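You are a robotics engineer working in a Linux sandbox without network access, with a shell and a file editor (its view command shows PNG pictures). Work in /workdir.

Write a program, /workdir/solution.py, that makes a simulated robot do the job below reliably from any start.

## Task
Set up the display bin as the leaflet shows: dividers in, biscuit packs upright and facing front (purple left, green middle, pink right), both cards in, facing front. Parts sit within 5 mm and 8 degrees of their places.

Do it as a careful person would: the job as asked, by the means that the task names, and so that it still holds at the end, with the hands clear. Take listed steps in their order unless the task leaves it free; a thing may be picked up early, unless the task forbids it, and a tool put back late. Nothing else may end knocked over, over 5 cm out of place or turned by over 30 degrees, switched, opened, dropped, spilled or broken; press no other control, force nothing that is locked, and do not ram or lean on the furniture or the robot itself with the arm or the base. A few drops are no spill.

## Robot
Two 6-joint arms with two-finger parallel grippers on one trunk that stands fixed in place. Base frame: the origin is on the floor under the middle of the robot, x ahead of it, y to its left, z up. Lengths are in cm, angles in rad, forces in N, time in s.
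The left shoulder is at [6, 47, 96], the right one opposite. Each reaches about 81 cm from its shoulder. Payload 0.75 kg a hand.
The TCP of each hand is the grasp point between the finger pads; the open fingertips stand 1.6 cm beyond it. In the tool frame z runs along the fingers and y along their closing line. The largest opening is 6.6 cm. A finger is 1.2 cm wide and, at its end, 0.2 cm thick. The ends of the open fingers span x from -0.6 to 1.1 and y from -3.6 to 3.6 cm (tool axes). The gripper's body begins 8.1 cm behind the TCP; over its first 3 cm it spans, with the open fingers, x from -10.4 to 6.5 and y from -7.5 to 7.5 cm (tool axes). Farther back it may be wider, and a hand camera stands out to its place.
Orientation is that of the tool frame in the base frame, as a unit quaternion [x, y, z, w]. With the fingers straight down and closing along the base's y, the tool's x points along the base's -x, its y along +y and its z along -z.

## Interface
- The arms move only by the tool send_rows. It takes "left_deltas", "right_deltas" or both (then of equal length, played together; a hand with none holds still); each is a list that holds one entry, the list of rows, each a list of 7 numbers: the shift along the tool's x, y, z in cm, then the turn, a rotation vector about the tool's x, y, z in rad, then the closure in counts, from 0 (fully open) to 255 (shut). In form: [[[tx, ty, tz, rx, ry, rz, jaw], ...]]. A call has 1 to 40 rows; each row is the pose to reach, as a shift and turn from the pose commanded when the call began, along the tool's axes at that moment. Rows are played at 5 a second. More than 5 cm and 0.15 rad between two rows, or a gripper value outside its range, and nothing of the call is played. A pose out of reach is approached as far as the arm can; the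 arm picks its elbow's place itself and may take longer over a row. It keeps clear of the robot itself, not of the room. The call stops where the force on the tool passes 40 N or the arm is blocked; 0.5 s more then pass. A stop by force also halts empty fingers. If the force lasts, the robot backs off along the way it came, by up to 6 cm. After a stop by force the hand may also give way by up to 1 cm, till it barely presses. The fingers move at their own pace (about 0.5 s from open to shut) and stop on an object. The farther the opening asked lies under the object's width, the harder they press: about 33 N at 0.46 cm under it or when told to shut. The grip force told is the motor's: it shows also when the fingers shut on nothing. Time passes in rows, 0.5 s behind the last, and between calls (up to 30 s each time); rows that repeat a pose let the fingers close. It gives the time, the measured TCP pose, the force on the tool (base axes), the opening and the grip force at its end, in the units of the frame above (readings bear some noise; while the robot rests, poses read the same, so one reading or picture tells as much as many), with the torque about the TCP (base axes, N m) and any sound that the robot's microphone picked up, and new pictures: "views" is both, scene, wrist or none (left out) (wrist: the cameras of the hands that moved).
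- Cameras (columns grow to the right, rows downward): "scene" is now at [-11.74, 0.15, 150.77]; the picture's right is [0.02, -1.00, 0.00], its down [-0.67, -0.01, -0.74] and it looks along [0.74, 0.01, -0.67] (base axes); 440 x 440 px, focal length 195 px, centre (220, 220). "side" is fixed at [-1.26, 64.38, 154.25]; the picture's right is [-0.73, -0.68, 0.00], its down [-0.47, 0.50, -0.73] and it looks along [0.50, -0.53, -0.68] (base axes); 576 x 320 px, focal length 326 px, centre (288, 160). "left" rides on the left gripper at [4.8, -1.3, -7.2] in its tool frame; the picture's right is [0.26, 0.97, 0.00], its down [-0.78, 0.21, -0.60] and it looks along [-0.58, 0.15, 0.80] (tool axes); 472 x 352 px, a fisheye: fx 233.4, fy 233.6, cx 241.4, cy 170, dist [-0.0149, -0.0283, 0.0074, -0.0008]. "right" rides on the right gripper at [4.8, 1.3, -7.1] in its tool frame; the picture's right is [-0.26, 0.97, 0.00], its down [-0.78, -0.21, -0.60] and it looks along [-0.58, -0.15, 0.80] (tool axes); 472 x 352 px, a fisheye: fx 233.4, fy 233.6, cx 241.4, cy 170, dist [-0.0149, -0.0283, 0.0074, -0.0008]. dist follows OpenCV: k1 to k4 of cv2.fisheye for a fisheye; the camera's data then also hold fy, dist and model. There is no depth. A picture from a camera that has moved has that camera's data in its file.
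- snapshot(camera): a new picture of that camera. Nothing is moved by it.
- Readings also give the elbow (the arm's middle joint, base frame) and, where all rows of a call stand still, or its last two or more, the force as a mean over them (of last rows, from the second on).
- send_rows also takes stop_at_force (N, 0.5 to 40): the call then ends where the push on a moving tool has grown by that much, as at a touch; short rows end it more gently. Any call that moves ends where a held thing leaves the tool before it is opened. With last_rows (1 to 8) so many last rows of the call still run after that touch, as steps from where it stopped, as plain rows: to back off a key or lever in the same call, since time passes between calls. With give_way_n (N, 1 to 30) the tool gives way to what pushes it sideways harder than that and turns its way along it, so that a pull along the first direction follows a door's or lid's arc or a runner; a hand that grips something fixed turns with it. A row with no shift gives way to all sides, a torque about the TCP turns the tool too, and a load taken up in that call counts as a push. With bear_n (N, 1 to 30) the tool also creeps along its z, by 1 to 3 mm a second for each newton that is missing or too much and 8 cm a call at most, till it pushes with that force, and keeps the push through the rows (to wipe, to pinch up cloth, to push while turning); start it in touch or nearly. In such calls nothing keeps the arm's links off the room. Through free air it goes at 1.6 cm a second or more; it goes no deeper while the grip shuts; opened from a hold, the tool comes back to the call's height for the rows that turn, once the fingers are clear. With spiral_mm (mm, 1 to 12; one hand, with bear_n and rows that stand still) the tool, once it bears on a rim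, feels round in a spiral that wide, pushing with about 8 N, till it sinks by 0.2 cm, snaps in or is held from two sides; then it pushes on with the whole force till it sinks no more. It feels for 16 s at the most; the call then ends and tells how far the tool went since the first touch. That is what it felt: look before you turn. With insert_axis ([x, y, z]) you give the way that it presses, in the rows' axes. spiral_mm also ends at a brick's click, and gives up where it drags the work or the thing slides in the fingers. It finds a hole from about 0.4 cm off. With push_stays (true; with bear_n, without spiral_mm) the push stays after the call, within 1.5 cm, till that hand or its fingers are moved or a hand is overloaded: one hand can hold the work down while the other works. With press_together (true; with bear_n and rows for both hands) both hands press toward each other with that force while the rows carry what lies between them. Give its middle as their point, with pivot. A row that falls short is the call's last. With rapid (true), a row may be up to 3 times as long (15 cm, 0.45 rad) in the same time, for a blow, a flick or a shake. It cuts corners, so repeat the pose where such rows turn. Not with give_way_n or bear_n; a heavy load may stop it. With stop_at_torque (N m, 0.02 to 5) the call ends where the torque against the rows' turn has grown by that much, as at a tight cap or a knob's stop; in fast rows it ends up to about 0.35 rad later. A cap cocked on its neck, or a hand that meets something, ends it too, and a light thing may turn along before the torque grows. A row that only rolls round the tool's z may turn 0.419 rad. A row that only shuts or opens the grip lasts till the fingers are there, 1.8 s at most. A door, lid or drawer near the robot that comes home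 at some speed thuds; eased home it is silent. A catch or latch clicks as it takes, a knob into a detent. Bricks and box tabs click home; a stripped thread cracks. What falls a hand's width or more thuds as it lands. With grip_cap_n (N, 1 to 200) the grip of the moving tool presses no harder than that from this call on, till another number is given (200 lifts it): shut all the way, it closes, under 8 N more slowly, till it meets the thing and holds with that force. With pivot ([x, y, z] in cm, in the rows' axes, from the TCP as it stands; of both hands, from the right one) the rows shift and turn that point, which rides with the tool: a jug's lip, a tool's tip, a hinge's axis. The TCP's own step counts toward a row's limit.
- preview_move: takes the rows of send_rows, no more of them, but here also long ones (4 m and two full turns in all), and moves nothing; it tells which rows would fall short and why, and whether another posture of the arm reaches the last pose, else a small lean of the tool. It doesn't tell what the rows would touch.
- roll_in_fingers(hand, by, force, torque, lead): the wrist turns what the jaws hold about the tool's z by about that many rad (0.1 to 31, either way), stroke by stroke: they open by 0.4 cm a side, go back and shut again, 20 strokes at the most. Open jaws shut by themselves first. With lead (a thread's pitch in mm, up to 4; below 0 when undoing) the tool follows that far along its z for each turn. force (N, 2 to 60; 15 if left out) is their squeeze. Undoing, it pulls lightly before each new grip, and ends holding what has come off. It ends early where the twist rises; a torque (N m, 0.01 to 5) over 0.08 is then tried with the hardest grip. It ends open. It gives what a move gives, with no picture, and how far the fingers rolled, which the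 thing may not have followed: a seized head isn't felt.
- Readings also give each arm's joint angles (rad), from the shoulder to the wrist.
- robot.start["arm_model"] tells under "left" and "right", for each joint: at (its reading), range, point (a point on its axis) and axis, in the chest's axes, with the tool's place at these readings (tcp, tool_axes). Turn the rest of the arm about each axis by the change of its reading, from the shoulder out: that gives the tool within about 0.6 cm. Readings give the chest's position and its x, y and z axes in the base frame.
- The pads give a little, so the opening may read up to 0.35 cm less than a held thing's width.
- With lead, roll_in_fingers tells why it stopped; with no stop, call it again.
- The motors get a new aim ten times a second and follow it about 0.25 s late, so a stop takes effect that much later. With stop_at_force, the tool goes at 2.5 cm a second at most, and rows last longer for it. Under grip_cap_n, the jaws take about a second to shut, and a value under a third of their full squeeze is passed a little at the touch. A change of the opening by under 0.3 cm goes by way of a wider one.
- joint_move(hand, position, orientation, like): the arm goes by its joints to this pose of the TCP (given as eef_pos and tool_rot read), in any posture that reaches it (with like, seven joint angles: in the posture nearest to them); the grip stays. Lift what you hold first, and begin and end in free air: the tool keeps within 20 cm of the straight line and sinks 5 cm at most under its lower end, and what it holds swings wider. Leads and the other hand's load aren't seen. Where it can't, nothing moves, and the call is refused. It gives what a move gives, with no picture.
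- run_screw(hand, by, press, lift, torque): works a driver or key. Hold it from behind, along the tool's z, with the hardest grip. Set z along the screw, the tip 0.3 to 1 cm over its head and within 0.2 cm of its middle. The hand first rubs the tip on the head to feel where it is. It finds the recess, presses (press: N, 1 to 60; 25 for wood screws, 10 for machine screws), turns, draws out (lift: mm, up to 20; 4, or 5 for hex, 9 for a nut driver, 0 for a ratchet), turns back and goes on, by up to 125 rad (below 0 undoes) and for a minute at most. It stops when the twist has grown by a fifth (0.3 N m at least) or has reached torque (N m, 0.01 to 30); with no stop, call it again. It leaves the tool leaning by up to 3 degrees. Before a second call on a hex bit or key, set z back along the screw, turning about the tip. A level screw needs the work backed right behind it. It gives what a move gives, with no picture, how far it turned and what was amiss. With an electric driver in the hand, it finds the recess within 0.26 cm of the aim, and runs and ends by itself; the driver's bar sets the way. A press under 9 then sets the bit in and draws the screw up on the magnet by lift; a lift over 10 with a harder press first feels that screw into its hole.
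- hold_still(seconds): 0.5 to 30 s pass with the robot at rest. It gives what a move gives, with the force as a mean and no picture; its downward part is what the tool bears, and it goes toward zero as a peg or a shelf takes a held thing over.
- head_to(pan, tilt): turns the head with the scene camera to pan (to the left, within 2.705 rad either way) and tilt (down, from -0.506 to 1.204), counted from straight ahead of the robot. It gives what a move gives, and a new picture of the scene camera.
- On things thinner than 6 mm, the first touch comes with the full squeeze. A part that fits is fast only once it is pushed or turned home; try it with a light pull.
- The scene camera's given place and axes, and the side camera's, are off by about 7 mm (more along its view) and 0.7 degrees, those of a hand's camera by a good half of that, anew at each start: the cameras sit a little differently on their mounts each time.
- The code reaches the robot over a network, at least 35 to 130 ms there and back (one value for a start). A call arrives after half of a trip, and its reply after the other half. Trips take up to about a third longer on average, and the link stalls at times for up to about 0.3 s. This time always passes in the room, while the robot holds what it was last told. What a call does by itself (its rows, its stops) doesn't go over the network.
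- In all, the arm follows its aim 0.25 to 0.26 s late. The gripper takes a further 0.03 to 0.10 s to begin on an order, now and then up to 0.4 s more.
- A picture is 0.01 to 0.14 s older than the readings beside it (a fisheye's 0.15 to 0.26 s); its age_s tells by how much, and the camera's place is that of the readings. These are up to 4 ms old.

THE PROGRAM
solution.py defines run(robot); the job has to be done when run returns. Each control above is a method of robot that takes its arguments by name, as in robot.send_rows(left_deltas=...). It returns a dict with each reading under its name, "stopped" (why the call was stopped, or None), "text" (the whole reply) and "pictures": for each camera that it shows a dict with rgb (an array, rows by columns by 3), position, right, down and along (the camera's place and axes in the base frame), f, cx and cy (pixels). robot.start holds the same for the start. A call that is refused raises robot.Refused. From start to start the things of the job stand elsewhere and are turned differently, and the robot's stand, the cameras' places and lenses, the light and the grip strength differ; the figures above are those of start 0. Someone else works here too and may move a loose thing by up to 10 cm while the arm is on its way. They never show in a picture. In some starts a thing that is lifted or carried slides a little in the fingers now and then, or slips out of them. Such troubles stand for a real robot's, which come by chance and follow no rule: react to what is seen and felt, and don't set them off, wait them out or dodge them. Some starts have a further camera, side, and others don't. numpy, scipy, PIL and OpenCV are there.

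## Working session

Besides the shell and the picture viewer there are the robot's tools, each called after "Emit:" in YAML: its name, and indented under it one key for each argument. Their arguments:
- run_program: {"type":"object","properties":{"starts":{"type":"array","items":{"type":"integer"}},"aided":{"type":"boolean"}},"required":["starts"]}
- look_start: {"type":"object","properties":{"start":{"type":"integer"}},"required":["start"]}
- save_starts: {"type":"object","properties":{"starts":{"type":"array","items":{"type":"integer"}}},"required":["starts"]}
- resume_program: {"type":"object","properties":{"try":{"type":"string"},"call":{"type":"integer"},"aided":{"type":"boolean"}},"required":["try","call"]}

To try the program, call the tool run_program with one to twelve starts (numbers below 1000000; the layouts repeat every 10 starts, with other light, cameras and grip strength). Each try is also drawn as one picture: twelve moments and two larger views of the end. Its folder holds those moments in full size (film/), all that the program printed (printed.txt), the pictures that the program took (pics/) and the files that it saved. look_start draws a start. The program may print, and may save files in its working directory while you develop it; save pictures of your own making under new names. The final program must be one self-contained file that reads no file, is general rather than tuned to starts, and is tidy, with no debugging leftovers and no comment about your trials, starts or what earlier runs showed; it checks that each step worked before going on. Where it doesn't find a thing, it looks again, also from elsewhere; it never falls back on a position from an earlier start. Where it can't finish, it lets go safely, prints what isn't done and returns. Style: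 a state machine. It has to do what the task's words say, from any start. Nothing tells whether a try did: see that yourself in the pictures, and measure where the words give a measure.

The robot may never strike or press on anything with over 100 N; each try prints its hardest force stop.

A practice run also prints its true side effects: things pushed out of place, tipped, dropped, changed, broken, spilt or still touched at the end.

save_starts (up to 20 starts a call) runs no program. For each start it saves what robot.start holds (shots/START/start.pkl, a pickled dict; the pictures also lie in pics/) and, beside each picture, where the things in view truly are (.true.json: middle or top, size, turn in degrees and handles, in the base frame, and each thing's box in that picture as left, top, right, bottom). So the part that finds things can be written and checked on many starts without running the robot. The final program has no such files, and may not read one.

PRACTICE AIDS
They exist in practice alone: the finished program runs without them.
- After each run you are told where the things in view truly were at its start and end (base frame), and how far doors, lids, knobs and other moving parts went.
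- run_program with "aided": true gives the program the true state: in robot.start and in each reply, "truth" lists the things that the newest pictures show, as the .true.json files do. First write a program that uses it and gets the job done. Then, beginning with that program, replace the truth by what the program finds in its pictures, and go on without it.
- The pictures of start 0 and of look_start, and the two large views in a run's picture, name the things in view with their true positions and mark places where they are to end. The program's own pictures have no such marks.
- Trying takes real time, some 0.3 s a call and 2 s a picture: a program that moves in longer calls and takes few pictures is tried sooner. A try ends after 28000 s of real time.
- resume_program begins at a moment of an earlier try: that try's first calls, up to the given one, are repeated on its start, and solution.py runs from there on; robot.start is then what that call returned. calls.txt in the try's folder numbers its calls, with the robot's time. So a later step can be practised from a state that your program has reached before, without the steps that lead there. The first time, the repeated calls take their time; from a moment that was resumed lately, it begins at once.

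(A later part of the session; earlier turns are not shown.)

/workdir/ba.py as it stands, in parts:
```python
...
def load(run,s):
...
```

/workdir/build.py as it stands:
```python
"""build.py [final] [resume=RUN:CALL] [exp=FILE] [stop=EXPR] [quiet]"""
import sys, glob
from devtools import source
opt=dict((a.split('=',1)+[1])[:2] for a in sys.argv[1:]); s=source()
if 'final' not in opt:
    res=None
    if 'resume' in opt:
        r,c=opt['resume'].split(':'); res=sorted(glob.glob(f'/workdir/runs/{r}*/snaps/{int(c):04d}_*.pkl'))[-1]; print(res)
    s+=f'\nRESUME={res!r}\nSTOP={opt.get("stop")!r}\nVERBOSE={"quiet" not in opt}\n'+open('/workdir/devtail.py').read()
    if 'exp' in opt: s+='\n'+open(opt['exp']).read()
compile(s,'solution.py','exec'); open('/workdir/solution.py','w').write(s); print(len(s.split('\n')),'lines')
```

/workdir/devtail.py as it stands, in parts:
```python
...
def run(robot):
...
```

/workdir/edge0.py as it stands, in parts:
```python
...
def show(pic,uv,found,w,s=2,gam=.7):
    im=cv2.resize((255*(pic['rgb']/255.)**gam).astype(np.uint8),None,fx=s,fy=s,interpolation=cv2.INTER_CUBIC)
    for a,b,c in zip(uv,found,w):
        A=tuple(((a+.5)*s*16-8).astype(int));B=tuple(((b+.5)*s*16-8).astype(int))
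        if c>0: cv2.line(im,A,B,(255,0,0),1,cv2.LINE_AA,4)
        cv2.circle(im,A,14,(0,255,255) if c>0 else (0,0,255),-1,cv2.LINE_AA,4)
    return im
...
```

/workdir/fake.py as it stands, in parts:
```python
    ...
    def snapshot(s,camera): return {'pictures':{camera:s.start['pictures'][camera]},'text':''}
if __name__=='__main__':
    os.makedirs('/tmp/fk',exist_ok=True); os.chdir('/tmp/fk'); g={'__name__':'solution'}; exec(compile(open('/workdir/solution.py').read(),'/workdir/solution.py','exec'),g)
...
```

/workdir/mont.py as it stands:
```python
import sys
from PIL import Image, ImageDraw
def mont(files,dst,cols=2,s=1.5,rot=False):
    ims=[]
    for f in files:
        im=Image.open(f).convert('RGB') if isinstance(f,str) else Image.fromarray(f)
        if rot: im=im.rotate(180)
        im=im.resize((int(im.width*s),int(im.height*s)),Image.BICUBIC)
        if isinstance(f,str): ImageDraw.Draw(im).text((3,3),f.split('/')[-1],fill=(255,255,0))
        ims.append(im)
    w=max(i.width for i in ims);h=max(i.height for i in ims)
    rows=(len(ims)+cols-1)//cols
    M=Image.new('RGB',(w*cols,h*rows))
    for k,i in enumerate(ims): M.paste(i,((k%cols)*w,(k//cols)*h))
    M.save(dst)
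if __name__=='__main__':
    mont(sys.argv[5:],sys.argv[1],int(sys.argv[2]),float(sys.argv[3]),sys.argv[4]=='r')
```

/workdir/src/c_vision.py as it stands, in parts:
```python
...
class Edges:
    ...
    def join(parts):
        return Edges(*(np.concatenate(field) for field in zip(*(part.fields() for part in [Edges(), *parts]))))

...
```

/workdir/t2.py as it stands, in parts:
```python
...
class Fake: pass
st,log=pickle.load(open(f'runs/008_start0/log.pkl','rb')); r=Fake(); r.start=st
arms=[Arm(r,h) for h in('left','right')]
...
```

Emit:
run_program:
  starts: [0,1,2,3,4,5,6,7,8,9]

```text
start 0: the program ran to its end; ended at 144 s after 92 calls; force stops 0; side effects: none; picture: runs/010_start0/film.png
truly, at the start (base frame, cm): bin divider middle [72.4, -35.4, 77.6], turned -90.0 degrees; bin divider middle [75.4, -35.4, 77.6], turned -90.0 degrees; price ticket middle [69.2, -35.5, 77.0], turned -90.0 degrees; header card middle [78.4, -35.4, 78.2], turned -90.0 degrees; blueberry biscuit pack middle [59.7, -44.3, 75.0], turned -117.0 degrees; blueberry biscuit pack middle [41.5, 21.9, 75.0], turned -100.0 degrees; blueberry biscuit pack middle [63.7, 31.8, 75.0], turned -56.0 degrees; blueberry biscuit pack middle [33.4, -33.4, 75.0], turned -134.0 degrees; blueberry biscuit pack middle [54.2, 20.1, 75.0], turned -110.0 degrees; matcha biscuit pack middle [46.8, -32.9, 75.0], turned -99.0 degrees; matcha biscuit pack middle [52.2, 31.8, 75.0], turned -94.0 degrees; matcha biscuit pack middle [48.6, -47.6, 75.0], turned -101.0 degrees; matcha biscuit pack middle [52.5, 48.5, 75.0], turned -94.0 degrees; matcha biscuit pack middle [77.4, 39.0, 75.0], turned -92.0 degrees; strawberry biscuit pack middle [42.9, 32.2, 75.0], turned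 -93.0 degrees; strawberry biscuit pack middle [41.6, -19.9, 75.0], turned -70.0 degrees
truly, at the end (base frame, cm): bin divider middle [72.4, -35.4, 77.6], turned -90.0 degrees; bin divider middle [75.4, -35.4, 77.6], turned -90.0 degrees; price ticket middle [69.2, -35.5, 77.0], turned -90.0 degrees; header card middle [78.4, -35.4, 78.2], turned -90.0 degrees; blueberry biscuit pack middle [59.7, -44.3, 75.0], turned -117.0 degrees; blueberry biscuit pack middle [41.5, 21.9, 75.0], turned -100.0 degrees; blueberry biscuit pack middle [63.7, 31.8, 75.0], turned -56.0 degrees; blueberry biscuit pack middle [33.4, -33.4, 75.0], turned -134.0 degrees; blueberry biscuit pack middle [54.2, 20.1, 75.0], turned -110.0 degrees; matcha biscuit pack middle [46.8, -32.9, 75.0], turned -99.0 degrees; matcha biscuit pack middle [52.2, 31.8, 75.0], turned -94.0 degrees; matcha biscuit pack middle [48.6, -47.6, 75.0], turned -101.0 degrees; matcha biscuit pack middle [52.5, 48.5, 75.0], turned -94.0 degrees; matcha biscuit pack middle [77.4, 39.0, 75.0], turned -92.0 degrees; strawberry biscuit pack middle [42.9, 32.2, 75.0], turned -93.0 degrees; strawberry biscuit pack middle [41.6, -19.9, 75.0], turned -70.0 degrees
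== 0 survey t=0
table 74.18 offsets [array([ 0.9, -0.3, -0. , -4.7, -1. ,  2.2]), array([ 0.1, -0.1,  0.2, -1.6,  0.1,  0.3])]
bin [51.95 -0.58] -0.3
rack [ 73.67 -36.03] -0.7
15 packs: gr 77.7 38.2 -93 c2; pi 64.8 19.6 -105 c2; pu 64.0 31.0 -56 c2; pu 41.8 21.4 -100 c2; pu 54.4 19.5 -110 c2; gr 52.5 31.1 -95 c2; gr 52.8 47.8 -94 c2; pi 43.4 47.0 -92 c2; pi 43.2 31.6 -92 c2; pi 55.6 -22.5 -72 c2; pi 41.6 -20.3 -71 c2; gr 48.3 -48.0 -102 c2; gr 46.6 -33.3 -99 c2; pu 59.4 -44.7 -117 c2; pu 33.3 -33.7 -134 c2
calls 92 pictures 26 robot time 144.2 real 84 cpu 7

start 1: the program ran to its end; ended at 156 s after 98 calls; force stops 0; side effects: none; picture: runs/010_start1/film.png
truly, at the start (base frame, cm): bin divider middle [67.9, -32.4, 77.6], turned -123.0 degrees; bin divider middle [70.4, -34.0, 77.6], turned -123.0 degrees; price ticket middle [65.2, -30.7, 77.0], turned -123.0 degrees; header card middle [72.9, -35.7, 78.2], turned -123.0 degrees; blueberry biscuit pack middle [55.2, -46.9, 75.0], turned -82.0 degrees; blueberry biscuit pack middle [34.3, 18.8, 75.0], turned -81.0 degrees; blueberry biscuit pack middle [71.6, 33.0, 75.0], turned -87.0 degrees; blueberry biscuit pack middle [45.0, -33.9, 75.0], turned -91.0 degrees; blueberry biscuit pack middle [47.4, 20.5, 75.0], turned -112.0 degrees; matcha biscuit pack middle [52.6, -35.3, 75.0], turned -89.0 degrees; matcha biscuit pack middle [54.2, 33.6, 75.0], turned -107.0 degrees; matcha biscuit pack middle [36.6, -45.1, 75.0], turned -77.0 degrees; matcha biscuit pack middle [52.4, 45.2, 75.0], turned -88.0 degrees; matcha biscuit pack middle [62.1, 46.1, 75.0], turned -97.0 degrees; strawberry biscuit pack middle [37.1, 31.9, 75.0], turned -68.0 degrees; strawberry biscuit pack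 middle [33.7, -15.9, 75.0], turned -52.0 degrees
truly, at the end (base frame, cm): bin divider middle [67.9, -32.4, 77.6], turned -123.0 degrees; bin divider middle [70.4, -34.0, 77.6], turned -123.0 degrees; price ticket middle [65.2, -30.7, 77.0], turned -123.0 degrees; header card middle [72.9, -35.7, 78.2], turned -123.0 degrees; blueberry biscuit pack middle [55.2, -46.9, 75.0], turned -82.0 degrees; blueberry biscuit pack middle [34.3, 18.8, 75.0], turned -81.0 degrees; blueberry biscuit pack middle [71.6, 33.0, 75.0], turned -87.0 degrees; blueberry biscuit pack middle [45.0, -33.9, 75.0], turned -91.0 degrees; blueberry biscuit pack middle [47.4, 20.5, 75.0], turned -112.0 degrees; matcha biscuit pack middle [52.6, -35.3, 75.0], turned -89.0 degrees; matcha biscuit pack middle [54.2, 33.6, 75.0], turned -107.0 degrees; matcha biscuit pack middle [36.6, -45.1, 75.0], turned -77.0 degrees; matcha biscuit pack middle [52.4, 45.2, 75.0], turned -88.0 degrees; matcha biscuit pack middle [62.1, 46.1, 75.0], turned -97.0 degrees; strawberry biscuit pack middle [37.1, 31.9, 75.0], turned -68.0 degrees; strawberry biscuit pack middle [33.7, -15.9, 75.0], turned -52.0 degrees
== 0 survey t=0
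table 74.17 offsets [array([ 0.2, -0.1,  0.4,  1.5, -0.8,  0.6]), array([ 0. ,  0. ,  0. , -1.8, -0.6, -0.9])]
bin [52.43  0.79] 0.7
9 packs: pu 71.7 33.9 -86 c2; pi 64.7 20.5 -114 c2; pi 37.4 32.4 -67 c2; gr 62.1 46.8 -96 c2; pu 47.8 21.2 -111 c2; gr 52.5 45.8 -87 c2; gr 54.3 34.3 -106 c2; pi 38.8 47.5 -88 c2; pu 34.7 19.4 -80 c2
calls 98 pictures 28 robot time 155.9 real 89 cpu 6

start 2: the program ran to its end; ended at 147 s after 97 calls; force stops 0; side effects: none; picture: runs/010_start2/film.png
truly, at the start (base frame, cm): bin divider middle [74.1, -34.7, 77.6], turned -62.0 degrees; bin divider middle [76.8, -33.3, 77.6], turned -62.0 degrees; price ticket middle [71.3, -36.2, 77.0], turned -62.0 degrees; header card middle [79.5, -31.9, 78.2], turned -62.0 degrees; blueberry biscuit pack middle [55.3, -44.6, 75.0], turned -111.0 degrees; blueberry biscuit pack middle [37.5, 21.7, 75.0], turned -108.0 degrees; blueberry biscuit pack middle [70.6, 33.8, 75.0], turned -66.0 degrees; blueberry biscuit pack middle [44.4, -31.9, 75.0], turned -126.0 degrees; blueberry biscuit pack middle [54.1, 21.6, 75.0], turned -116.0 degrees; matcha biscuit pack middle [54.1, -32.3, 75.0], turned -86.0 degrees; matcha biscuit pack middle [53.1, 32.3, 75.0], turned -8.0 degrees; matcha biscuit pack middle [45.4, -47.0, 75.0], turned -69.0 degrees; matcha biscuit pack middle [53.4, 48.6, 75.0], turned -85.0 degrees; matcha biscuit pack middle [62.5, 49.3, 75.0], turned -83.0 degrees; strawberry biscuit pack middle [43.9, 31.8, 75.0], turned -84.0 degrees; strawberry biscuit pack middle [45.7, -20.1, 75.0], turned -98.0 degrees
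truly, at the end (base frame, cm): bin divider middle [74.1, -34.7, 77.6], turned -62.0 degrees; bin divider middle [76.8, -33.3, 77.6], turned -62.0 degrees; price ticket middle [71.3, -36.2, 77.0], turned -62.0 degrees; header card middle [79.5, -31.9, 78.2], turned -62.0 degrees; blueberry biscuit pack middle [55.3, -44.6, 75.0], turned -111.0 degrees; blueberry biscuit pack middle [37.5, 21.7, 75.0], turned -108.0 degrees; blueberry biscuit pack middle [70.6, 33.8, 75.0], turned -66.0 degrees; blueberry biscuit pack middle [44.4, -31.9, 75.0], turned -126.0 degrees; blueberry biscuit pack middle [54.1, 21.6, 75.0], turned -116.0 degrees; matcha biscuit pack middle [54.1, -32.3, 75.0], turned -86.0 degrees; matcha biscuit pack middle [53.1, 32.3, 75.0], turned -8.0 degrees; matcha biscuit pack middle [45.4, -47.0, 75.0], turned -69.0 degrees; matcha biscuit pack middle [53.4, 48.6, 75.0], turned -85.0 degrees; matcha biscuit pack middle [62.5, 49.3, 75.0], turned -83.0 degrees; strawberry biscuit pack middle [43.9, 31.8, 75.0], turned -84.0 degrees; strawberry biscuit pack middle [45.7, -20.1, 75.0], turned -98.0 degrees
== 0 survey t=0
table 74.14 offsets [array([-0.1, -0.1,  0.2, -1.5, -2.1, -2. ]), array([-0.5,  0. , -0.4,  0.2,  1.8, -3.2])]
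bin [51.9  -0.52] -0.4
rack [ 75.14 -34.72] 26.7
15 packs: pu 70.9 33.0 -67 c2; pi 64.5 21.9 -87 c2; gr 53.9 47.9 -86 c2; gr 63.0 48.5 -84 c2; pu 37.8 21.3 -108 c2; pu 54.4 21.0 -116 c2; gr 53.4 31.7 -8 c2; pi 41.9 48.4 -88 c2; pi 44.2 31.3 -84 c2; pi 54.4 -19.7 -88 c2; pi 45.6 -20.5 -99 c2; pu 44.3 -32.2 -127 c2; gr 53.9 -32.8 -87 c2; pu 55.0 -45.1 -112 c1; gr 45.1 -47.3 -70 c2
calls 97 pictures 28 robot time 147.4 real 85 cpu 7

start 3: the program ran to its end; ended at 154 s after 97 calls; force stops 0; side effects: none; picture: runs/010_start3/film.png
truly, at the start (base frame, cm): bin divider middle [65.7, -35.1, 77.6], turned -104.0 degrees; bin divider middle [68.6, -35.8, 77.6], turned -104.0 degrees; price ticket middle [62.6, -34.3, 77.0], turned -104.0 degrees; header card middle [71.6, -36.5, 78.2], turned -104.0 degrees; blueberry biscuit pack middle [54.8, -45.8, 75.0], turned -89.0 degrees; blueberry biscuit pack middle [31.1, 15.7, 75.0], turned -81.0 degrees; blueberry biscuit pack middle [74.1, 31.6, 75.0], turned -93.0 degrees; blueberry biscuit pack middle [38.5, -31.9, 75.0], turned -97.0 degrees; blueberry biscuit pack middle [55.4, 20.8, 75.0], turned -108.0 degrees; matcha biscuit pack middle [52.4, -32.7, 75.0], turned -69.0 degrees; matcha biscuit pack middle [55.2, 31.2, 75.0], turned -78.0 degrees; matcha biscuit pack middle [45.1, -44.3, 75.0], turned -86.0 degrees; matcha biscuit pack middle [53.3, 46.3, 75.0], turned -94.0 degrees; matcha biscuit pack middle [61.9, 42.2, 75.0], turned -93.0 degrees; strawberry biscuit pack middle [42.4, 25.3, 75.0], turned -2.0 degrees; strawberry biscuit pack middle [41.2, -21.2, 75.0], turned -117.0 degrees
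truly, at the end (base frame, cm): bin divider middle [65.7, -35.1, 77.6], turned -104.0 degrees; bin divider middle [68.6, -35.8, 77.6], turned -104.0 degrees; price ticket middle [62.6, -34.3, 77.0], turned -104.0 degrees; header card middle [71.6, -36.5, 78.2], turned -104.0 degrees; blueberry biscuit pack middle [54.8, -45.8, 75.0], turned -89.0 degrees; blueberry biscuit pack middle [31.1, 15.7, 75.0], turned -81.0 degrees; blueberry biscuit pack middle [74.1, 31.6, 75.0], turned -93.0 degrees; blueberry biscuit pack middle [38.5, -31.9, 75.0], turned -97.0 degrees; blueberry biscuit pack middle [55.4, 20.8, 75.0], turned -108.0 degrees; matcha biscuit pack middle [52.4, -32.7, 75.0], turned -69.0 degrees; matcha biscuit pack middle [55.2, 31.2, 75.0], turned -78.0 degrees; matcha biscuit pack middle [45.1, -44.3, 75.0], turned -86.0 degrees; matcha biscuit pack middle [53.3, 46.3, 75.0], turned -94.0 degrees; matcha biscuit pack middle [61.9, 42.2, 75.0], turned -93.0 degrees; strawberry biscuit pack middle [42.4, 25.3, 75.0], turned -2.0 degrees; strawberry biscuit pack middle [41.2, -21.2, 75.0], turned -117.0 degrees
== 0 survey t=0
table 74.10 offsets [array([ 0.3, -0.3,  0. , -2.7,  0.6,  1.7]), array([-0.8, -0.1,  0.2,  2. ,  2.6, -3. ])]
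bin [51.15 -0.3 ] -0.5
rack [ 66.37 -35.78] -14.2
15 packs: pu 73.6 31.0 -94 c2; pi 63.2 19.9 -90 c2; pi 41.9 24.9 -2 c2; gr 52.9 45.8 -95 c2; pu 54.9 20.4 -108 c2; gr 54.7 30.7 -78 c2; pu 30.6 15.5 -81 c2; gr 61.5 41.7 -93 c2; pi 33.4 44.8 -110 c2; pi 61.7 -20.2 -75 c2; pi 40.3 -21.4 -118 c2; pu 37.6 -32.0 -97 c2; pu 53.8 -46.0 -89 c1; gr 51.5 -32.9 -70 c1; gr 44.1 -44.5 -86 c2
calls 97 pictures 28 robot time 153.9 real 91 cpu 6

start 4: the program ran to its end; ended at 149 s after 98 calls; force stops 0; side effects: none; picture: runs/010_start4/film.png
truly, at the start (base frame, cm): bin divider middle [66.1, -37.5, 77.6], turned -84.0 degrees; bin divider middle [69.1, -37.2, 77.6], turned -84.0 degrees; price ticket middle [63.0, -37.8, 77.0], turned -84.0 degrees; header card middle [72.1, -36.8, 78.2], turned -84.0 degrees; blueberry biscuit pack middle [52.4, -44.6, 75.0], turned -85.0 degrees; blueberry biscuit pack middle [39.2, 21.8, 75.0], turned -110.0 degrees; blueberry biscuit pack middle [67.2, 32.6, 75.0], turned -95.0 degrees; blueberry biscuit pack middle [33.9, -30.1, 75.0], turned -103.0 degrees; blueberry biscuit pack middle [51.6, 20.8, 75.0], turned -107.0 degrees; matcha biscuit pack middle [48.1, -32.5, 75.0], turned -99.0 degrees; matcha biscuit pack middle [55.2, 34.0, 75.0], turned -81.0 degrees; matcha biscuit pack middle [40.7, -42.3, 75.0], turned -84.0 degrees; matcha biscuit pack middle [54.3, 44.1, 75.0], turned -76.0 degrees; matcha biscuit pack middle [77.6, 35.0, 75.0], turned -115.0 degrees; strawberry biscuit pack middle [46.7, 33.0, 75.0], turned -81.0 degrees; strawberry biscuit pack middle [33.4, -13.3, 75.0], turned -99.0 degrees
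truly, at the end (base frame, cm): bin divider middle [66.1, -37.5, 77.6], turned -84.0 degrees; bin divider middle [69.1, -37.2, 77.6], turned -84.0 degrees; price ticket middle [63.0, -37.8, 77.0], turned -84.0 degrees; header card middle [72.1, -36.8, 78.2], turned -84.0 degrees; blueberry biscuit pack middle [52.4, -44.6, 75.0], turned -85.0 degrees; blueberry biscuit pack middle [39.2, 21.8, 75.0], turned -110.0 degrees; blueberry biscuit pack middle [67.2, 32.6, 75.0], turned -95.0 degrees; blueberry biscuit pack middle [33.9, -30.1, 75.0], turned -103.0 degrees; blueberry biscuit pack middle [51.6, 20.8, 75.0], turned -107.0 degrees; matcha biscuit pack middle [48.1, -32.5, 75.0], turned -99.0 degrees; matcha biscuit pack middle [55.2, 34.0, 75.0], turned -81.0 degrees; matcha biscuit pack middle [40.7, -42.3, 75.0], turned -84.0 degrees; matcha biscuit pack middle [54.3, 44.1, 75.0], turned -76.0 degrees; matcha biscuit pack middle [77.6, 35.0, 75.0], turned -115.0 degrees; strawberry biscuit pack middle [46.7, 33.0, 75.0], turned -81.0 degrees; strawberry biscuit pack middle [33.4, -13.3, 75.0], turned -99.0 degrees
== 0 survey t=0
table 74.07 offsets [array([ 0.3, -0.2,  0.6, -0.4,  0.2, -4.3]), array([ 1.7,  0.1, -0.5, -5.1, -0.2,  1.8])]
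bin [51.78 -0.05] 0.3
rack [ 67.66 -37.23] 7.2
15 packs: gr 77.3 35.0 -115 c2; pi 62.5 21.7 -75 c2; pu 66.9 32.5 -94 c2; pu 39.1 21.7 -109 c2; pu 51.4 20.7 -106 c2; gr 54.0 43.9 -76 c1; pi 46.5 32.9 -80 c2; pi 38.3 42.3 -88 c2; pi 33.5 -13.4 -100 c2; gr 55.0 33.9 -81 c2; gr 48.2 -32.5 -98 c2; pu 34.0 -30.2 -103 c2; pi 48.2 -21.2 -60 c2; pu 52.6 -44.6 -84 c2; gr 40.9 -42.4 -83 c2
calls 98 pictures 28 robot time 148.6 real 80 cpu 7

start 5: the program ran to its end; ended at 150 s after 97 calls; force stops 0; side effects: none; picture: runs/010_start5/film.png
truly, at the start (base frame, cm): bin divider middle [65.7, -36.3, 77.6], turned -98.0 degrees; bin divider middle [68.7, -36.7, 77.6], turned -98.0 degrees; price ticket middle [62.6, -35.8, 77.0], turned -98.0 degrees; header card middle [71.7, -37.1, 78.2], turned -98.0 degrees; blueberry biscuit pack middle [66.0, -53.0, 75.0], turned 118.0 degrees; blueberry biscuit pack middle [35.5, 9.8, 75.0], turned -62.0 degrees; blueberry biscuit pack middle [63.5, 28.1, 75.0], turned -92.0 degrees; blueberry biscuit pack middle [32.7, -31.2, 75.0], turned -129.0 degrees; blueberry biscuit pack middle [45.7, 15.6, 75.0], turned -75.0 degrees; matcha biscuit pack middle [51.7, -36.8, 75.0], turned -76.0 degrees; matcha biscuit pack middle [55.5, 21.0, 75.0], turned -94.0 degrees; matcha biscuit pack middle [53.3, -53.9, 75.0], turned -56.0 degrees; matcha biscuit pack middle [52.4, 34.7, 75.0], turned -81.0 degrees; matcha biscuit pack middle [64.6, 41.6, 75.0], turned -96.0 degrees; strawberry biscuit pack middle [43.3, 28.7, 75.0], turned -92.0 degrees; strawberry biscuit pack middle [45.6, -25.2, 75.0], turned -90.0 degrees
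truly, at the end (base frame, cm): bin divider middle [65.7, -36.3, 77.6], turned -98.0 degrees; bin divider middle [68.7, -36.7, 77.6], turned -98.0 degrees; price ticket middle [62.6, -35.8, 77.0], turned -98.0 degrees; header card middle [71.7, -37.1, 78.2], turned -98.0 degrees; blueberry biscuit pack middle [66.0, -53.0, 75.0], turned 118.0 degrees; blueberry biscuit pack middle [35.5, 9.8, 75.0], turned -62.0 degrees; blueberry biscuit pack middle [63.5, 28.1, 75.0], turned -92.0 degrees; blueberry biscuit pack middle [32.7, -31.2, 75.0], turned -129.0 degrees; blueberry biscuit pack middle [45.7, 15.6, 75.0], turned -75.0 degrees; matcha biscuit pack middle [51.7, -36.8, 75.0], turned -76.0 degrees; matcha biscuit pack middle [55.5, 21.0, 75.0], turned -94.0 degrees; matcha biscuit pack middle [53.3, -53.9, 75.0], turned -56.0 degrees; matcha biscuit pack middle [52.4, 34.7, 75.0], turned -81.0 degrees; matcha biscuit pack middle [64.6, 41.6, 75.0], turned -96.0 degrees; strawberry biscuit pack middle [43.3, 28.7, 75.0], turned -92.0 degrees; strawberry biscuit pack middle [45.6, -25.2, 75.0], turned -90.0 degrees
== 0 survey t=0
table 74.11 offsets [array([-0.6, -0.1,  0.5,  4. ,  2.4, -4.4]), array([ 0.8, -0.1,  0.2, -0.1, -0.7,  0.3])]
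bin [51.4  -4.27] 0.8
rack [ 67.15 -35.42] -7.0
15 packs: gr 54.8 21.7 -93 c2; pu 62.6 28.8 -91 c2; pu 45.0 16.1 -75 c2; gr 63.5 42.4 -95 c2; pi 42.4 29.2 -91 c2; gr 51.5 35.4 -80 c2; pu 34.9 10.3 -61 c2; pi 30.9 39.8 -43 c2; pi 66.0 15.4 -105 c2; pi 54.4 -25.5 -83 c2; pu 66.2 -52.0 118 c2; gr 53.6 -53.0 -56 c2; pu 32.7 -30.6 -128 c2; pi 45.5 -24.5 -89 c2; gr 51.7 -35.9 -75 c1
calls 97 pictures 28 robot time 150.0 real 88 cpu 7

start 6: the program ran to its end; ended at 157 s after 98 calls; force stops 0; side effects: none; picture: runs/010_start6/film.png
truly, at the start (base frame, cm): bin divider middle [71.3, -37.5, 77.6], turned -59.0 degrees; bin divider middle [73.9, -35.9, 77.6], turned -59.0 degrees; price ticket middle [68.6, -39.1, 77.0], turned -59.0 degrees; header card middle [76.5, -34.4, 78.2], turned -59.0 degrees; blueberry biscuit pack middle [54.0, -44.3, 75.0], turned -78.0 degrees; blueberry biscuit pack middle [44.9, 21.5, 75.0], turned -110.0 degrees; blueberry biscuit pack middle [62.3, 31.1, 75.0], turned -98.0 degrees; blueberry biscuit pack middle [39.5, -31.9, 75.0], turned -131.0 degrees; blueberry biscuit pack middle [54.8, 20.1, 75.0], turned -90.0 degrees; matcha biscuit pack middle [52.6, -33.8, 75.0], turned -87.0 degrees; matcha biscuit pack middle [52.8, 32.7, 75.0], turned -98.0 degrees; matcha biscuit pack middle [39.2, -44.3, 75.0], turned -51.0 degrees; matcha biscuit pack middle [57.0, 44.7, 75.0], turned -91.0 degrees; matcha biscuit pack middle [73.8, 34.4, 75.0], turned -97.0 degrees; strawberry biscuit pack middle [43.9, 32.3, 75.0], turned -107.0 degrees; strawberry biscuit pack middle [45.6, -19.8, 75.0], turned -75.0 degrees
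truly, at the end (base frame, cm): bin divider middle [71.3, -37.5, 77.6], turned -59.0 degrees; bin divider middle [73.9, -35.9, 77.6], turned -59.0 degrees; price ticket middle [68.6, -39.1, 77.0], turned -59.0 degrees; header card middle [76.5, -34.4, 78.2], turned -59.0 degrees; blueberry biscuit pack middle [54.0, -44.3, 75.0], turned -78.0 degrees; blueberry biscuit pack middle [44.9, 21.5, 75.0], turned -110.0 degrees; blueberry biscuit pack middle [62.3, 31.1, 75.0], turned -98.0 degrees; blueberry biscuit pack middle [39.5, -31.9, 75.0], turned -131.0 degrees; blueberry biscuit pack middle [54.8, 20.1, 75.0], turned -90.0 degrees; matcha biscuit pack middle [52.6, -33.8, 75.0], turned -87.0 degrees; matcha biscuit pack middle [52.8, 32.7, 75.0], turned -98.0 degrees; matcha biscuit pack middle [39.2, -44.3, 75.0], turned -51.0 degrees; matcha biscuit pack middle [57.0, 44.7, 75.0], turned -91.0 degrees; matcha biscuit pack middle [73.8, 34.4, 75.0], turned -97.0 degrees; strawberry biscuit pack middle [43.9, 32.3, 75.0], turned -107.0 degrees; strawberry biscuit pack middle [45.6, -19.8, 75.0], turned -75.0 degrees
== 0 survey t=0
table 73.97 offsets [array([ 0.5, -0.2,  0.4, -0.9, -0.3, -3.7]), array([-0.3, -0.1,  0.3,  2.1, -1.6, -1.4])]
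bin [51.94  0.31] 0.3
rack [ 73.   -36.22] 31.5
15 packs: gr 73.7 34.8 -97 c2; pi 65.2 21.4 -96 c2; pu 54.8 20.4 -90 c2; gr 56.8 44.9 -90 c1; gr 52.7 32.9 -98 c1; pi 40.2 48.4 -57 c2; pi 43.8 32.4 -106 c2; pu 39.9 -31.6 -131 c2; pu 45.0 21.7 -110 c2; pu 62.2 31.4 -98 c2; pi 55.2 -22.5 -75 c2; pi 45.9 -19.5 -75 c2; pu 54.4 -43.8 -77 c2; gr 52.9 -33.5 -87 c2; gr 39.6 -44.0 -51 c2
calls 98 pictures 28 robot time 156.9 real 88 cpu 7

start 7: the program ran to its end; ended at 148 s after 98 calls; force stops 0; side effects: none; picture: runs/010_start7/film.png
truly, at the start (base frame, cm): bin divider middle [75.6, -31.4, 77.6], turned -121.0 degrees; bin divider middle [78.2, -33.0, 77.6], turned -121.0 degrees; price ticket middle [72.9, -29.8, 77.0], turned -121.0 degrees; header card middle [80.8, -34.6, 78.2], turned -121.0 degrees; blueberry biscuit pack middle [57.6, -46.6, 75.0], turned -60.0 degrees; blueberry biscuit pack middle [38.3, 21.2, 75.0], turned -90.0 degrees; blueberry biscuit pack middle [72.2, 33.8, 75.0], turned -78.0 degrees; blueberry biscuit pack middle [34.7, -31.8, 75.0], turned -119.0 degrees; blueberry biscuit pack middle [48.3, 21.2, 75.0], turned -106.0 degrees; matcha biscuit pack middle [56.9, -33.7, 75.0], turned 81.0 degrees; matcha biscuit pack middle [55.4, 33.2, 75.0], turned -56.0 degrees; matcha biscuit pack middle [39.4, -44.5, 75.0], turned -102.0 degrees; matcha biscuit pack middle [55.0, 45.0, 75.0], turned -91.0 degrees; matcha biscuit pack middle [68.2, 45.7, 75.0], turned -115.0 degrees; strawberry biscuit pack middle [34.9, 32.4, 75.0], turned -73.0 degrees; strawberry biscuit pack middle [32.0, -15.1, 75.0], turned -87.0 degrees
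truly, at the end (base frame, cm): bin divider middle [75.6, -31.4, 77.6], turned -121.0 degrees; bin divider middle [78.2, -33.0, 77.6], turned -121.0 degrees; price ticket middle [72.9, -29.8, 77.0], turned -121.0 degrees; header card middle [80.8, -34.6, 78.2], turned -121.0 degrees; blueberry biscuit pack middle [57.6, -46.6, 75.0], turned -60.0 degrees; blueberry biscuit pack middle [38.3, 21.2, 75.0], turned -90.0 degrees; blueberry biscuit pack middle [72.2, 33.8, 75.0], turned -78.0 degrees; blueberry biscuit pack middle [34.7, -31.8, 75.0], turned -119.0 degrees; blueberry biscuit pack middle [48.3, 21.2, 75.0], turned -106.0 degrees; matcha biscuit pack middle [56.9, -33.7, 75.0], turned 81.0 degrees; matcha biscuit pack middle [55.4, 33.2, 75.0], turned -56.0 degrees; matcha biscuit pack middle [39.4, -44.5, 75.0], turned -102.0 degrees; matcha biscuit pack middle [55.0, 45.0, 75.0], turned -91.0 degrees; matcha biscuit pack middle [68.2, 45.7, 75.0], turned -115.0 degrees; strawberry biscuit pack middle [34.9, 32.4, 75.0], turned -73.0 degrees; strawberry biscuit pack middle [32.0, -15.1, 75.0], turned -87.0 degrees
== 0 survey t=0
table 74.18 offsets [array([ 1.8, -0.2,  0.3, -4.6,  3.9,  2.2]), array([ 0.8, -0.2,  0.3, -0.5, -0.5, -2.1])]
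bin [51.12  0.2 ] 0.7
rack [ 76.39 -31.51] -31.9
15 packs: pu 71.1 34.2 -77 c2; pi 58.8 22.5 -108 c2; gr 66.9 46.0 -114 c2; pu 47.4 21.3 -105 c2; pu 37.3 21.2 -89 c2; pi 33.8 32.3 -73 c2; pi 45.1 46.0 -67 c2; gr 54.3 33.3 -56 c2; pi 31.5 -15.1 -86 c2; pu 34.4 -31.6 -118 c2; gr 53.8 45.1 -90 c2; pi 58.5 -19.4 -66 c2; pu 57.4 -46.2 -59 c1; gr 39.2 -44.3 -101 c2; gr 56.5 -33.3 82 c1
calls 98 pictures 28 robot time 148.0 real 88 cpu 7

start 8: the program ran to its end; ended at 154 s after 98 calls; force stops 0; side effects: none; picture: runs/010_start8/film.png
truly, at the start (base frame, cm): bin divider middle [73.3, -34.9, 77.6], turned -109.0 degrees; bin divider middle [76.1, -35.8, 77.6], turned -109.0 degrees; price ticket middle [70.3, -33.8, 77.0], turned -109.0 degrees; header card middle [79.0, -36.8, 78.2], turned -109.0 degrees; blueberry biscuit pack middle [57.7, -44.2, 75.0], turned -152.0 degrees; blueberry biscuit pack middle [35.5, 17.1, 75.0], turned -83.0 degrees; blueberry biscuit pack middle [62.3, 32.4, 75.0], turned -92.0 degrees; blueberry biscuit pack middle [33.6, -23.4, 75.0], turned -62.0 degrees; blueberry biscuit pack middle [46.0, 20.7, 75.0], turned -70.0 degrees; matcha biscuit pack middle [47.4, -33.0, 75.0], turned -59.0 degrees; matcha biscuit pack middle [54.3, 33.2, 75.0], turned -86.0 degrees; matcha biscuit pack middle [36.6, -40.5, 75.0], turned -59.0 degrees; matcha biscuit pack middle [54.7, 48.6, 75.0], turned -113.0 degrees; matcha biscuit pack middle [76.8, 39.5, 75.0], turned -103.0 degrees; strawberry biscuit pack middle [40.9, 33.3, 75.0], turned -112.0 degrees; strawberry biscuit pack middle [45.3, -21.6, 75.0], turned -77.0 degrees
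truly, at the end (base frame, cm): bin divider middle [73.3, -34.9, 77.6], turned -109.0 degrees; bin divider middle [76.1, -35.8, 77.6], turned -109.0 degrees; price ticket middle [70.3, -33.8, 77.0], turned -109.0 degrees; header card middle [79.0, -36.8, 78.2], turned -109.0 degrees; blueberry biscuit pack middle [57.7, -44.2, 75.0], turned -152.0 degrees; blueberry biscuit pack middle [35.5, 17.1, 75.0], turned -83.0 degrees; blueberry biscuit pack middle [62.3, 32.4, 75.0], turned -92.0 degrees; blueberry biscuit pack middle [33.6, -23.4, 75.0], turned -62.0 degrees; blueberry biscuit pack middle [46.0, 20.7, 75.0], turned -70.0 degrees; matcha biscuit pack middle [47.4, -33.0, 75.0], turned -59.0 degrees; matcha biscuit pack middle [54.3, 33.2, 75.0], turned -86.0 degrees; matcha biscuit pack middle [36.6, -40.5, 75.0], turned -59.0 degrees; matcha biscuit pack middle [54.7, 48.6, 75.0], turned -113.0 degrees; matcha biscuit pack middle [76.8, 39.5, 75.0], turned -103.0 degrees; strawberry biscuit pack middle [40.9, 33.3, 75.0], turned -112.0 degrees; strawberry biscuit pack middle [45.3, -21.6, 75.0], turned -77.0 degrees
== 0 survey t=0
table 74.11 offsets [array([ 0.1, -0.1, -0.1, -0.9, -0.9, -0.3]), array([ 2. ,  0.3,  0.1, -6.5, -1.9, -3.4])]
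bin [52.24 -0.24] -0.0
rack [ 75.04 -35.41] -20.3
15 packs: gr 77.2 39.1 -104 c2; pi 64.2 21.4 -98 c2; gr 55.2 48.2 -113 c2; pu 46.5 20.4 -70 c2; pu 62.7 32.1 -92 c2; gr 54.7 32.9 -87 c2; pi 43.3 43.7 -112 c2; pi 41.3 33.0 -113 c2; pu 34.1 -23.6 -62 c2; pu 35.9 16.8 -84 c2; pi 58.9 -24.1 -103 c2; gr 47.8 -33.1 -59 c2; pi 45.7 -21.7 -77 c2; pu 58.1 -44.3 -151 c2; gr 37.0 -40.7 -59 c2
calls 98 pictures 28 robot time 154.0 real 82 cpu 7

start 9: the program ran to its end; ended at 144 s after 97 calls; force stops 0; side effects: none; picture: runs/010_start9/film.png
truly, at the start (base frame, cm): bin divider middle [67.0, -41.1, 77.6], turned -75.0 degrees; bin divider middle [69.9, -40.3, 77.6], turned -75.0 degrees; price ticket middle [63.9, -41.9, 77.0], turned -75.0 degrees; header card middle [72.8, -39.6, 78.2], turned -75.0 degrees; blueberry biscuit pack middle [54.7, -52.7, 75.0], turned -84.0 degrees; blueberry biscuit pack middle [37.1, 17.1, 75.0], turned -47.0 degrees; blueberry biscuit pack middle [67.3, 27.5, 75.0], turned -48.0 degrees; blueberry biscuit pack middle [35.1, -27.5, 75.0], turned -75.0 degrees; blueberry biscuit pack middle [56.0, 16.0, 75.0], turned -94.0 degrees; matcha biscuit pack middle [54.6, -38.4, 75.0], turned -67.0 degrees; matcha biscuit pack middle [57.6, 26.9, 75.0], turned -87.0 degrees; matcha biscuit pack middle [32.3, -47.0, 75.0], turned -47.0 degrees; matcha biscuit pack middle [53.2, 38.6, 75.0], turned -108.0 degrees; matcha biscuit pack middle [66.4, 43.9, 75.0], turned -80.0 degrees; strawberry biscuit pack middle [34.6, 28.3, 75.0], turned -74.0 degrees; strawberry biscuit pack middle [35.5, -14.7, 75.0], turned -119.0 degrees
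truly, at the end (base frame, cm): bin divider middle [67.0, -41.1, 77.6], turned -75.0 degrees; bin divider middle [69.9, -40.3, 77.6], turned -75.0 degrees; price ticket middle [63.9, -41.9, 77.0], turned -75.0 degrees; header card middle [72.8, -39.6, 78.2], turned -75.0 degrees; blueberry biscuit pack middle [54.7, -52.7, 75.0], turned -84.0 degrees; blueberry biscuit pack middle [37.1, 17.1, 75.0], turned -47.0 degrees; blueberry biscuit pack middle [67.3, 27.5, 75.0], turned -48.0 degrees; blueberry biscuit pack middle [35.1, -27.5, 75.0], turned -75.0 degrees; blueberry biscuit pack middle [56.0, 16.0, 75.0], turned -94.0 degrees; matcha biscuit pack middle [54.6, -38.4, 75.0], turned -67.0 degrees; matcha biscuit pack middle [57.6, 26.9, 75.0], turned -87.0 degrees; matcha biscuit pack middle [32.3, -47.0, 75.0], turned -47.0 degrees; matcha biscuit pack middle [53.2, 38.6, 75.0], turned -108.0 degrees; matcha biscuit pack middle [66.4, 43.9, 75.0], turned -80.0 degrees; strawberry biscuit pack middle [34.6, 28.3, 75.0], turned -74.0 degrees; strawberry biscuit pack middle [35.5, -14.7, 75.0], turned -119.0 degrees
== 0 survey t=0
table 74.04 offsets [array([-0.2,  0.1,  0. , -0.7, -2. ,  0. ]), array([-2.5, -0.2, -0.4,  6.8,  1.2,  1. ])]
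bin [51.98 -5.11] -0.3
14 packs: pu 67.6 27.2 -48 c2; gr 57.9 26.7 -88 c2; gr 66.8 43.5 -81 c2; pi 35.0 28.2 -74 c2; pu 56.2 15.8 -95 c2; gr 53.6 38.4 -108 c2; pi 65.6 14.9 -106 c2; pi 43.9 38.9 -64 c2; pu 37.4 17.0 -47 c2; pi 35.6 -14.7 -119 c2; pu 54.6 -52.8 -85 c2; pi 44.7 -26.2 -108 c1; gr 32.2 -47.0 -47 c2; pu 35.2 -27.4 -75 c2
calls 97 pictures 28 robot time 143.5 real 83 cpu 5
```

```bash
cd /workdir; cat > show.py <<'E'
"""show.py RUN out cols scale n1 n2 ... (call numbers of snapshots, ranges a-b allowed) [raw] [crop=x0,y0,x1,y1]"""
from devtools import *
from PIL import Image
from mont import mont
class Run:
    def __init__(s,name):
        s.dir=sorted(glob.glob(f'/workdir/runs/{name}*'))[0]; s.log=pickle.load(open(s.dir+'/log.pkl','rb')); s.files=None
        s.views={v['n']:v for v in s.log['views']}; s.calls={c[0]:c for c in s.log['calls']}
    def rgb(s,n):
        v=s.views[n]; F=sorted(glob.glob(f"{s.dir}/pics/*_{v['side']}.png"),key=lambda f:int(os.path.basename(f).split('_')[0]))
        mine=[w['n'] for w in s.log['views'] if w['side']==v['side']]; k=mine.index(n)-len(mine)
        for f in ([F[k]] if -k<=len(F) else [])+F:
            a=np.asarray(Image.open(f).convert('RGB'))
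            if int(a.astype(np.int64).sum())==v['sum']: return a
    def view(s,n,g,arm=None):
        v=s.views[n]
        if arm is None:
            class F: start=pickle.load(open('/workdir/shots/0/start.pkl','rb'))
            arm=g['Arm'](F,v['side']); arm.mount,arm.error=v['mount'],v['error']
        arm.q,arm.width=v['q'],v['width']; V=g['View'](arm,dict(v['pic'],rgb=s.rgb(n))); V.number=n; return V
    def job(s,call,g,robot=None):
        f=sorted(glob.glob(f'{s.dir}/snaps/{call:04d}_*.pkl'))[-1] if call>=0 else sorted(glob.glob(f'{s.dir}/snaps/*.pkl'))[-1]
        class U(pickle.Unpickler):
            def persistent_load(u,p): return robot if p=='robot' else None if p=='none' else g[p]
        return U(open(f,'rb')).load()[1]
    def painted(s,n,sc,raw=False,crop=None):
        im=cv2.resize((255*(s.rgb(n)/255.)**.8).astype(np.uint8),None,fx=sc,fy=sc,interpolation=cv2.INTER_CUBIC); best={}
        for f in s.log['fits']:
            if f['n']==n and f['uv'] is not None:
                key=(f['kind'],) if f['kind'] in('bin','group') else (f['kind'],*np.round(f['pose'][:3,3]/3))
                if key not in best or f['hits']>=best[key]['hits']: best[key]=f
        if not raw:
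            for f in best.values():
                for a in f['uv'].astype(float): cv2.circle(im,tuple(((a+.5)*sc*16-8).astype(int)),13,(0,255,255) if f['score']>.7 else (255,0,0),-1,cv2.LINE_AA,4)
        im=np.ascontiguousarray(im[::-1,::-1])
        if crop: im=np.ascontiguousarray(im[int(crop[1]*sc):int(crop[3]*sc),int(crop[0]*sc):int(crop[2]*sc)])
        cv2.putText(im,'%d%s '%(n,s.views[n]['side'][0])+' '.join('%s%.2f/%d'%(f['kind'][:2],f['score'],f['count']) for f in best.values()),(3,14),0,.45,(255,255,0),1,cv2.LINE_AA)
        return im
if __name__=='__main__':
    r=Run(sys.argv[1]); N=[]; crop=None
    for a in sys.argv[5:]:
        if a.startswith('crop='): crop=[int(x) for x in a[5:].split(',')]
        elif a!='raw': lo,hi=(a.split('-')*2)[:2]; N+=[n for n in r.views if int(lo)<=n<=int(hi)]
    print(N); mont([r.painted(n,float(sys.argv[4]),'raw' in sys.argv,crop) for n in N],f'/workdir/v/{sys.argv[2]}.png',int(sys.argv[3]),1)
E
python show.py 010_start1 a 4 1 55-100; python show.py 010_start9 b 4 1 60-100
```

```text
[56, 59, 62, 65, 68, 71, 74, 77, 80, 83, 86, 89, 93, 96]
[62, 65, 68, 71, 74, 77, 80, 83, 86, 89, 92, 95]
```

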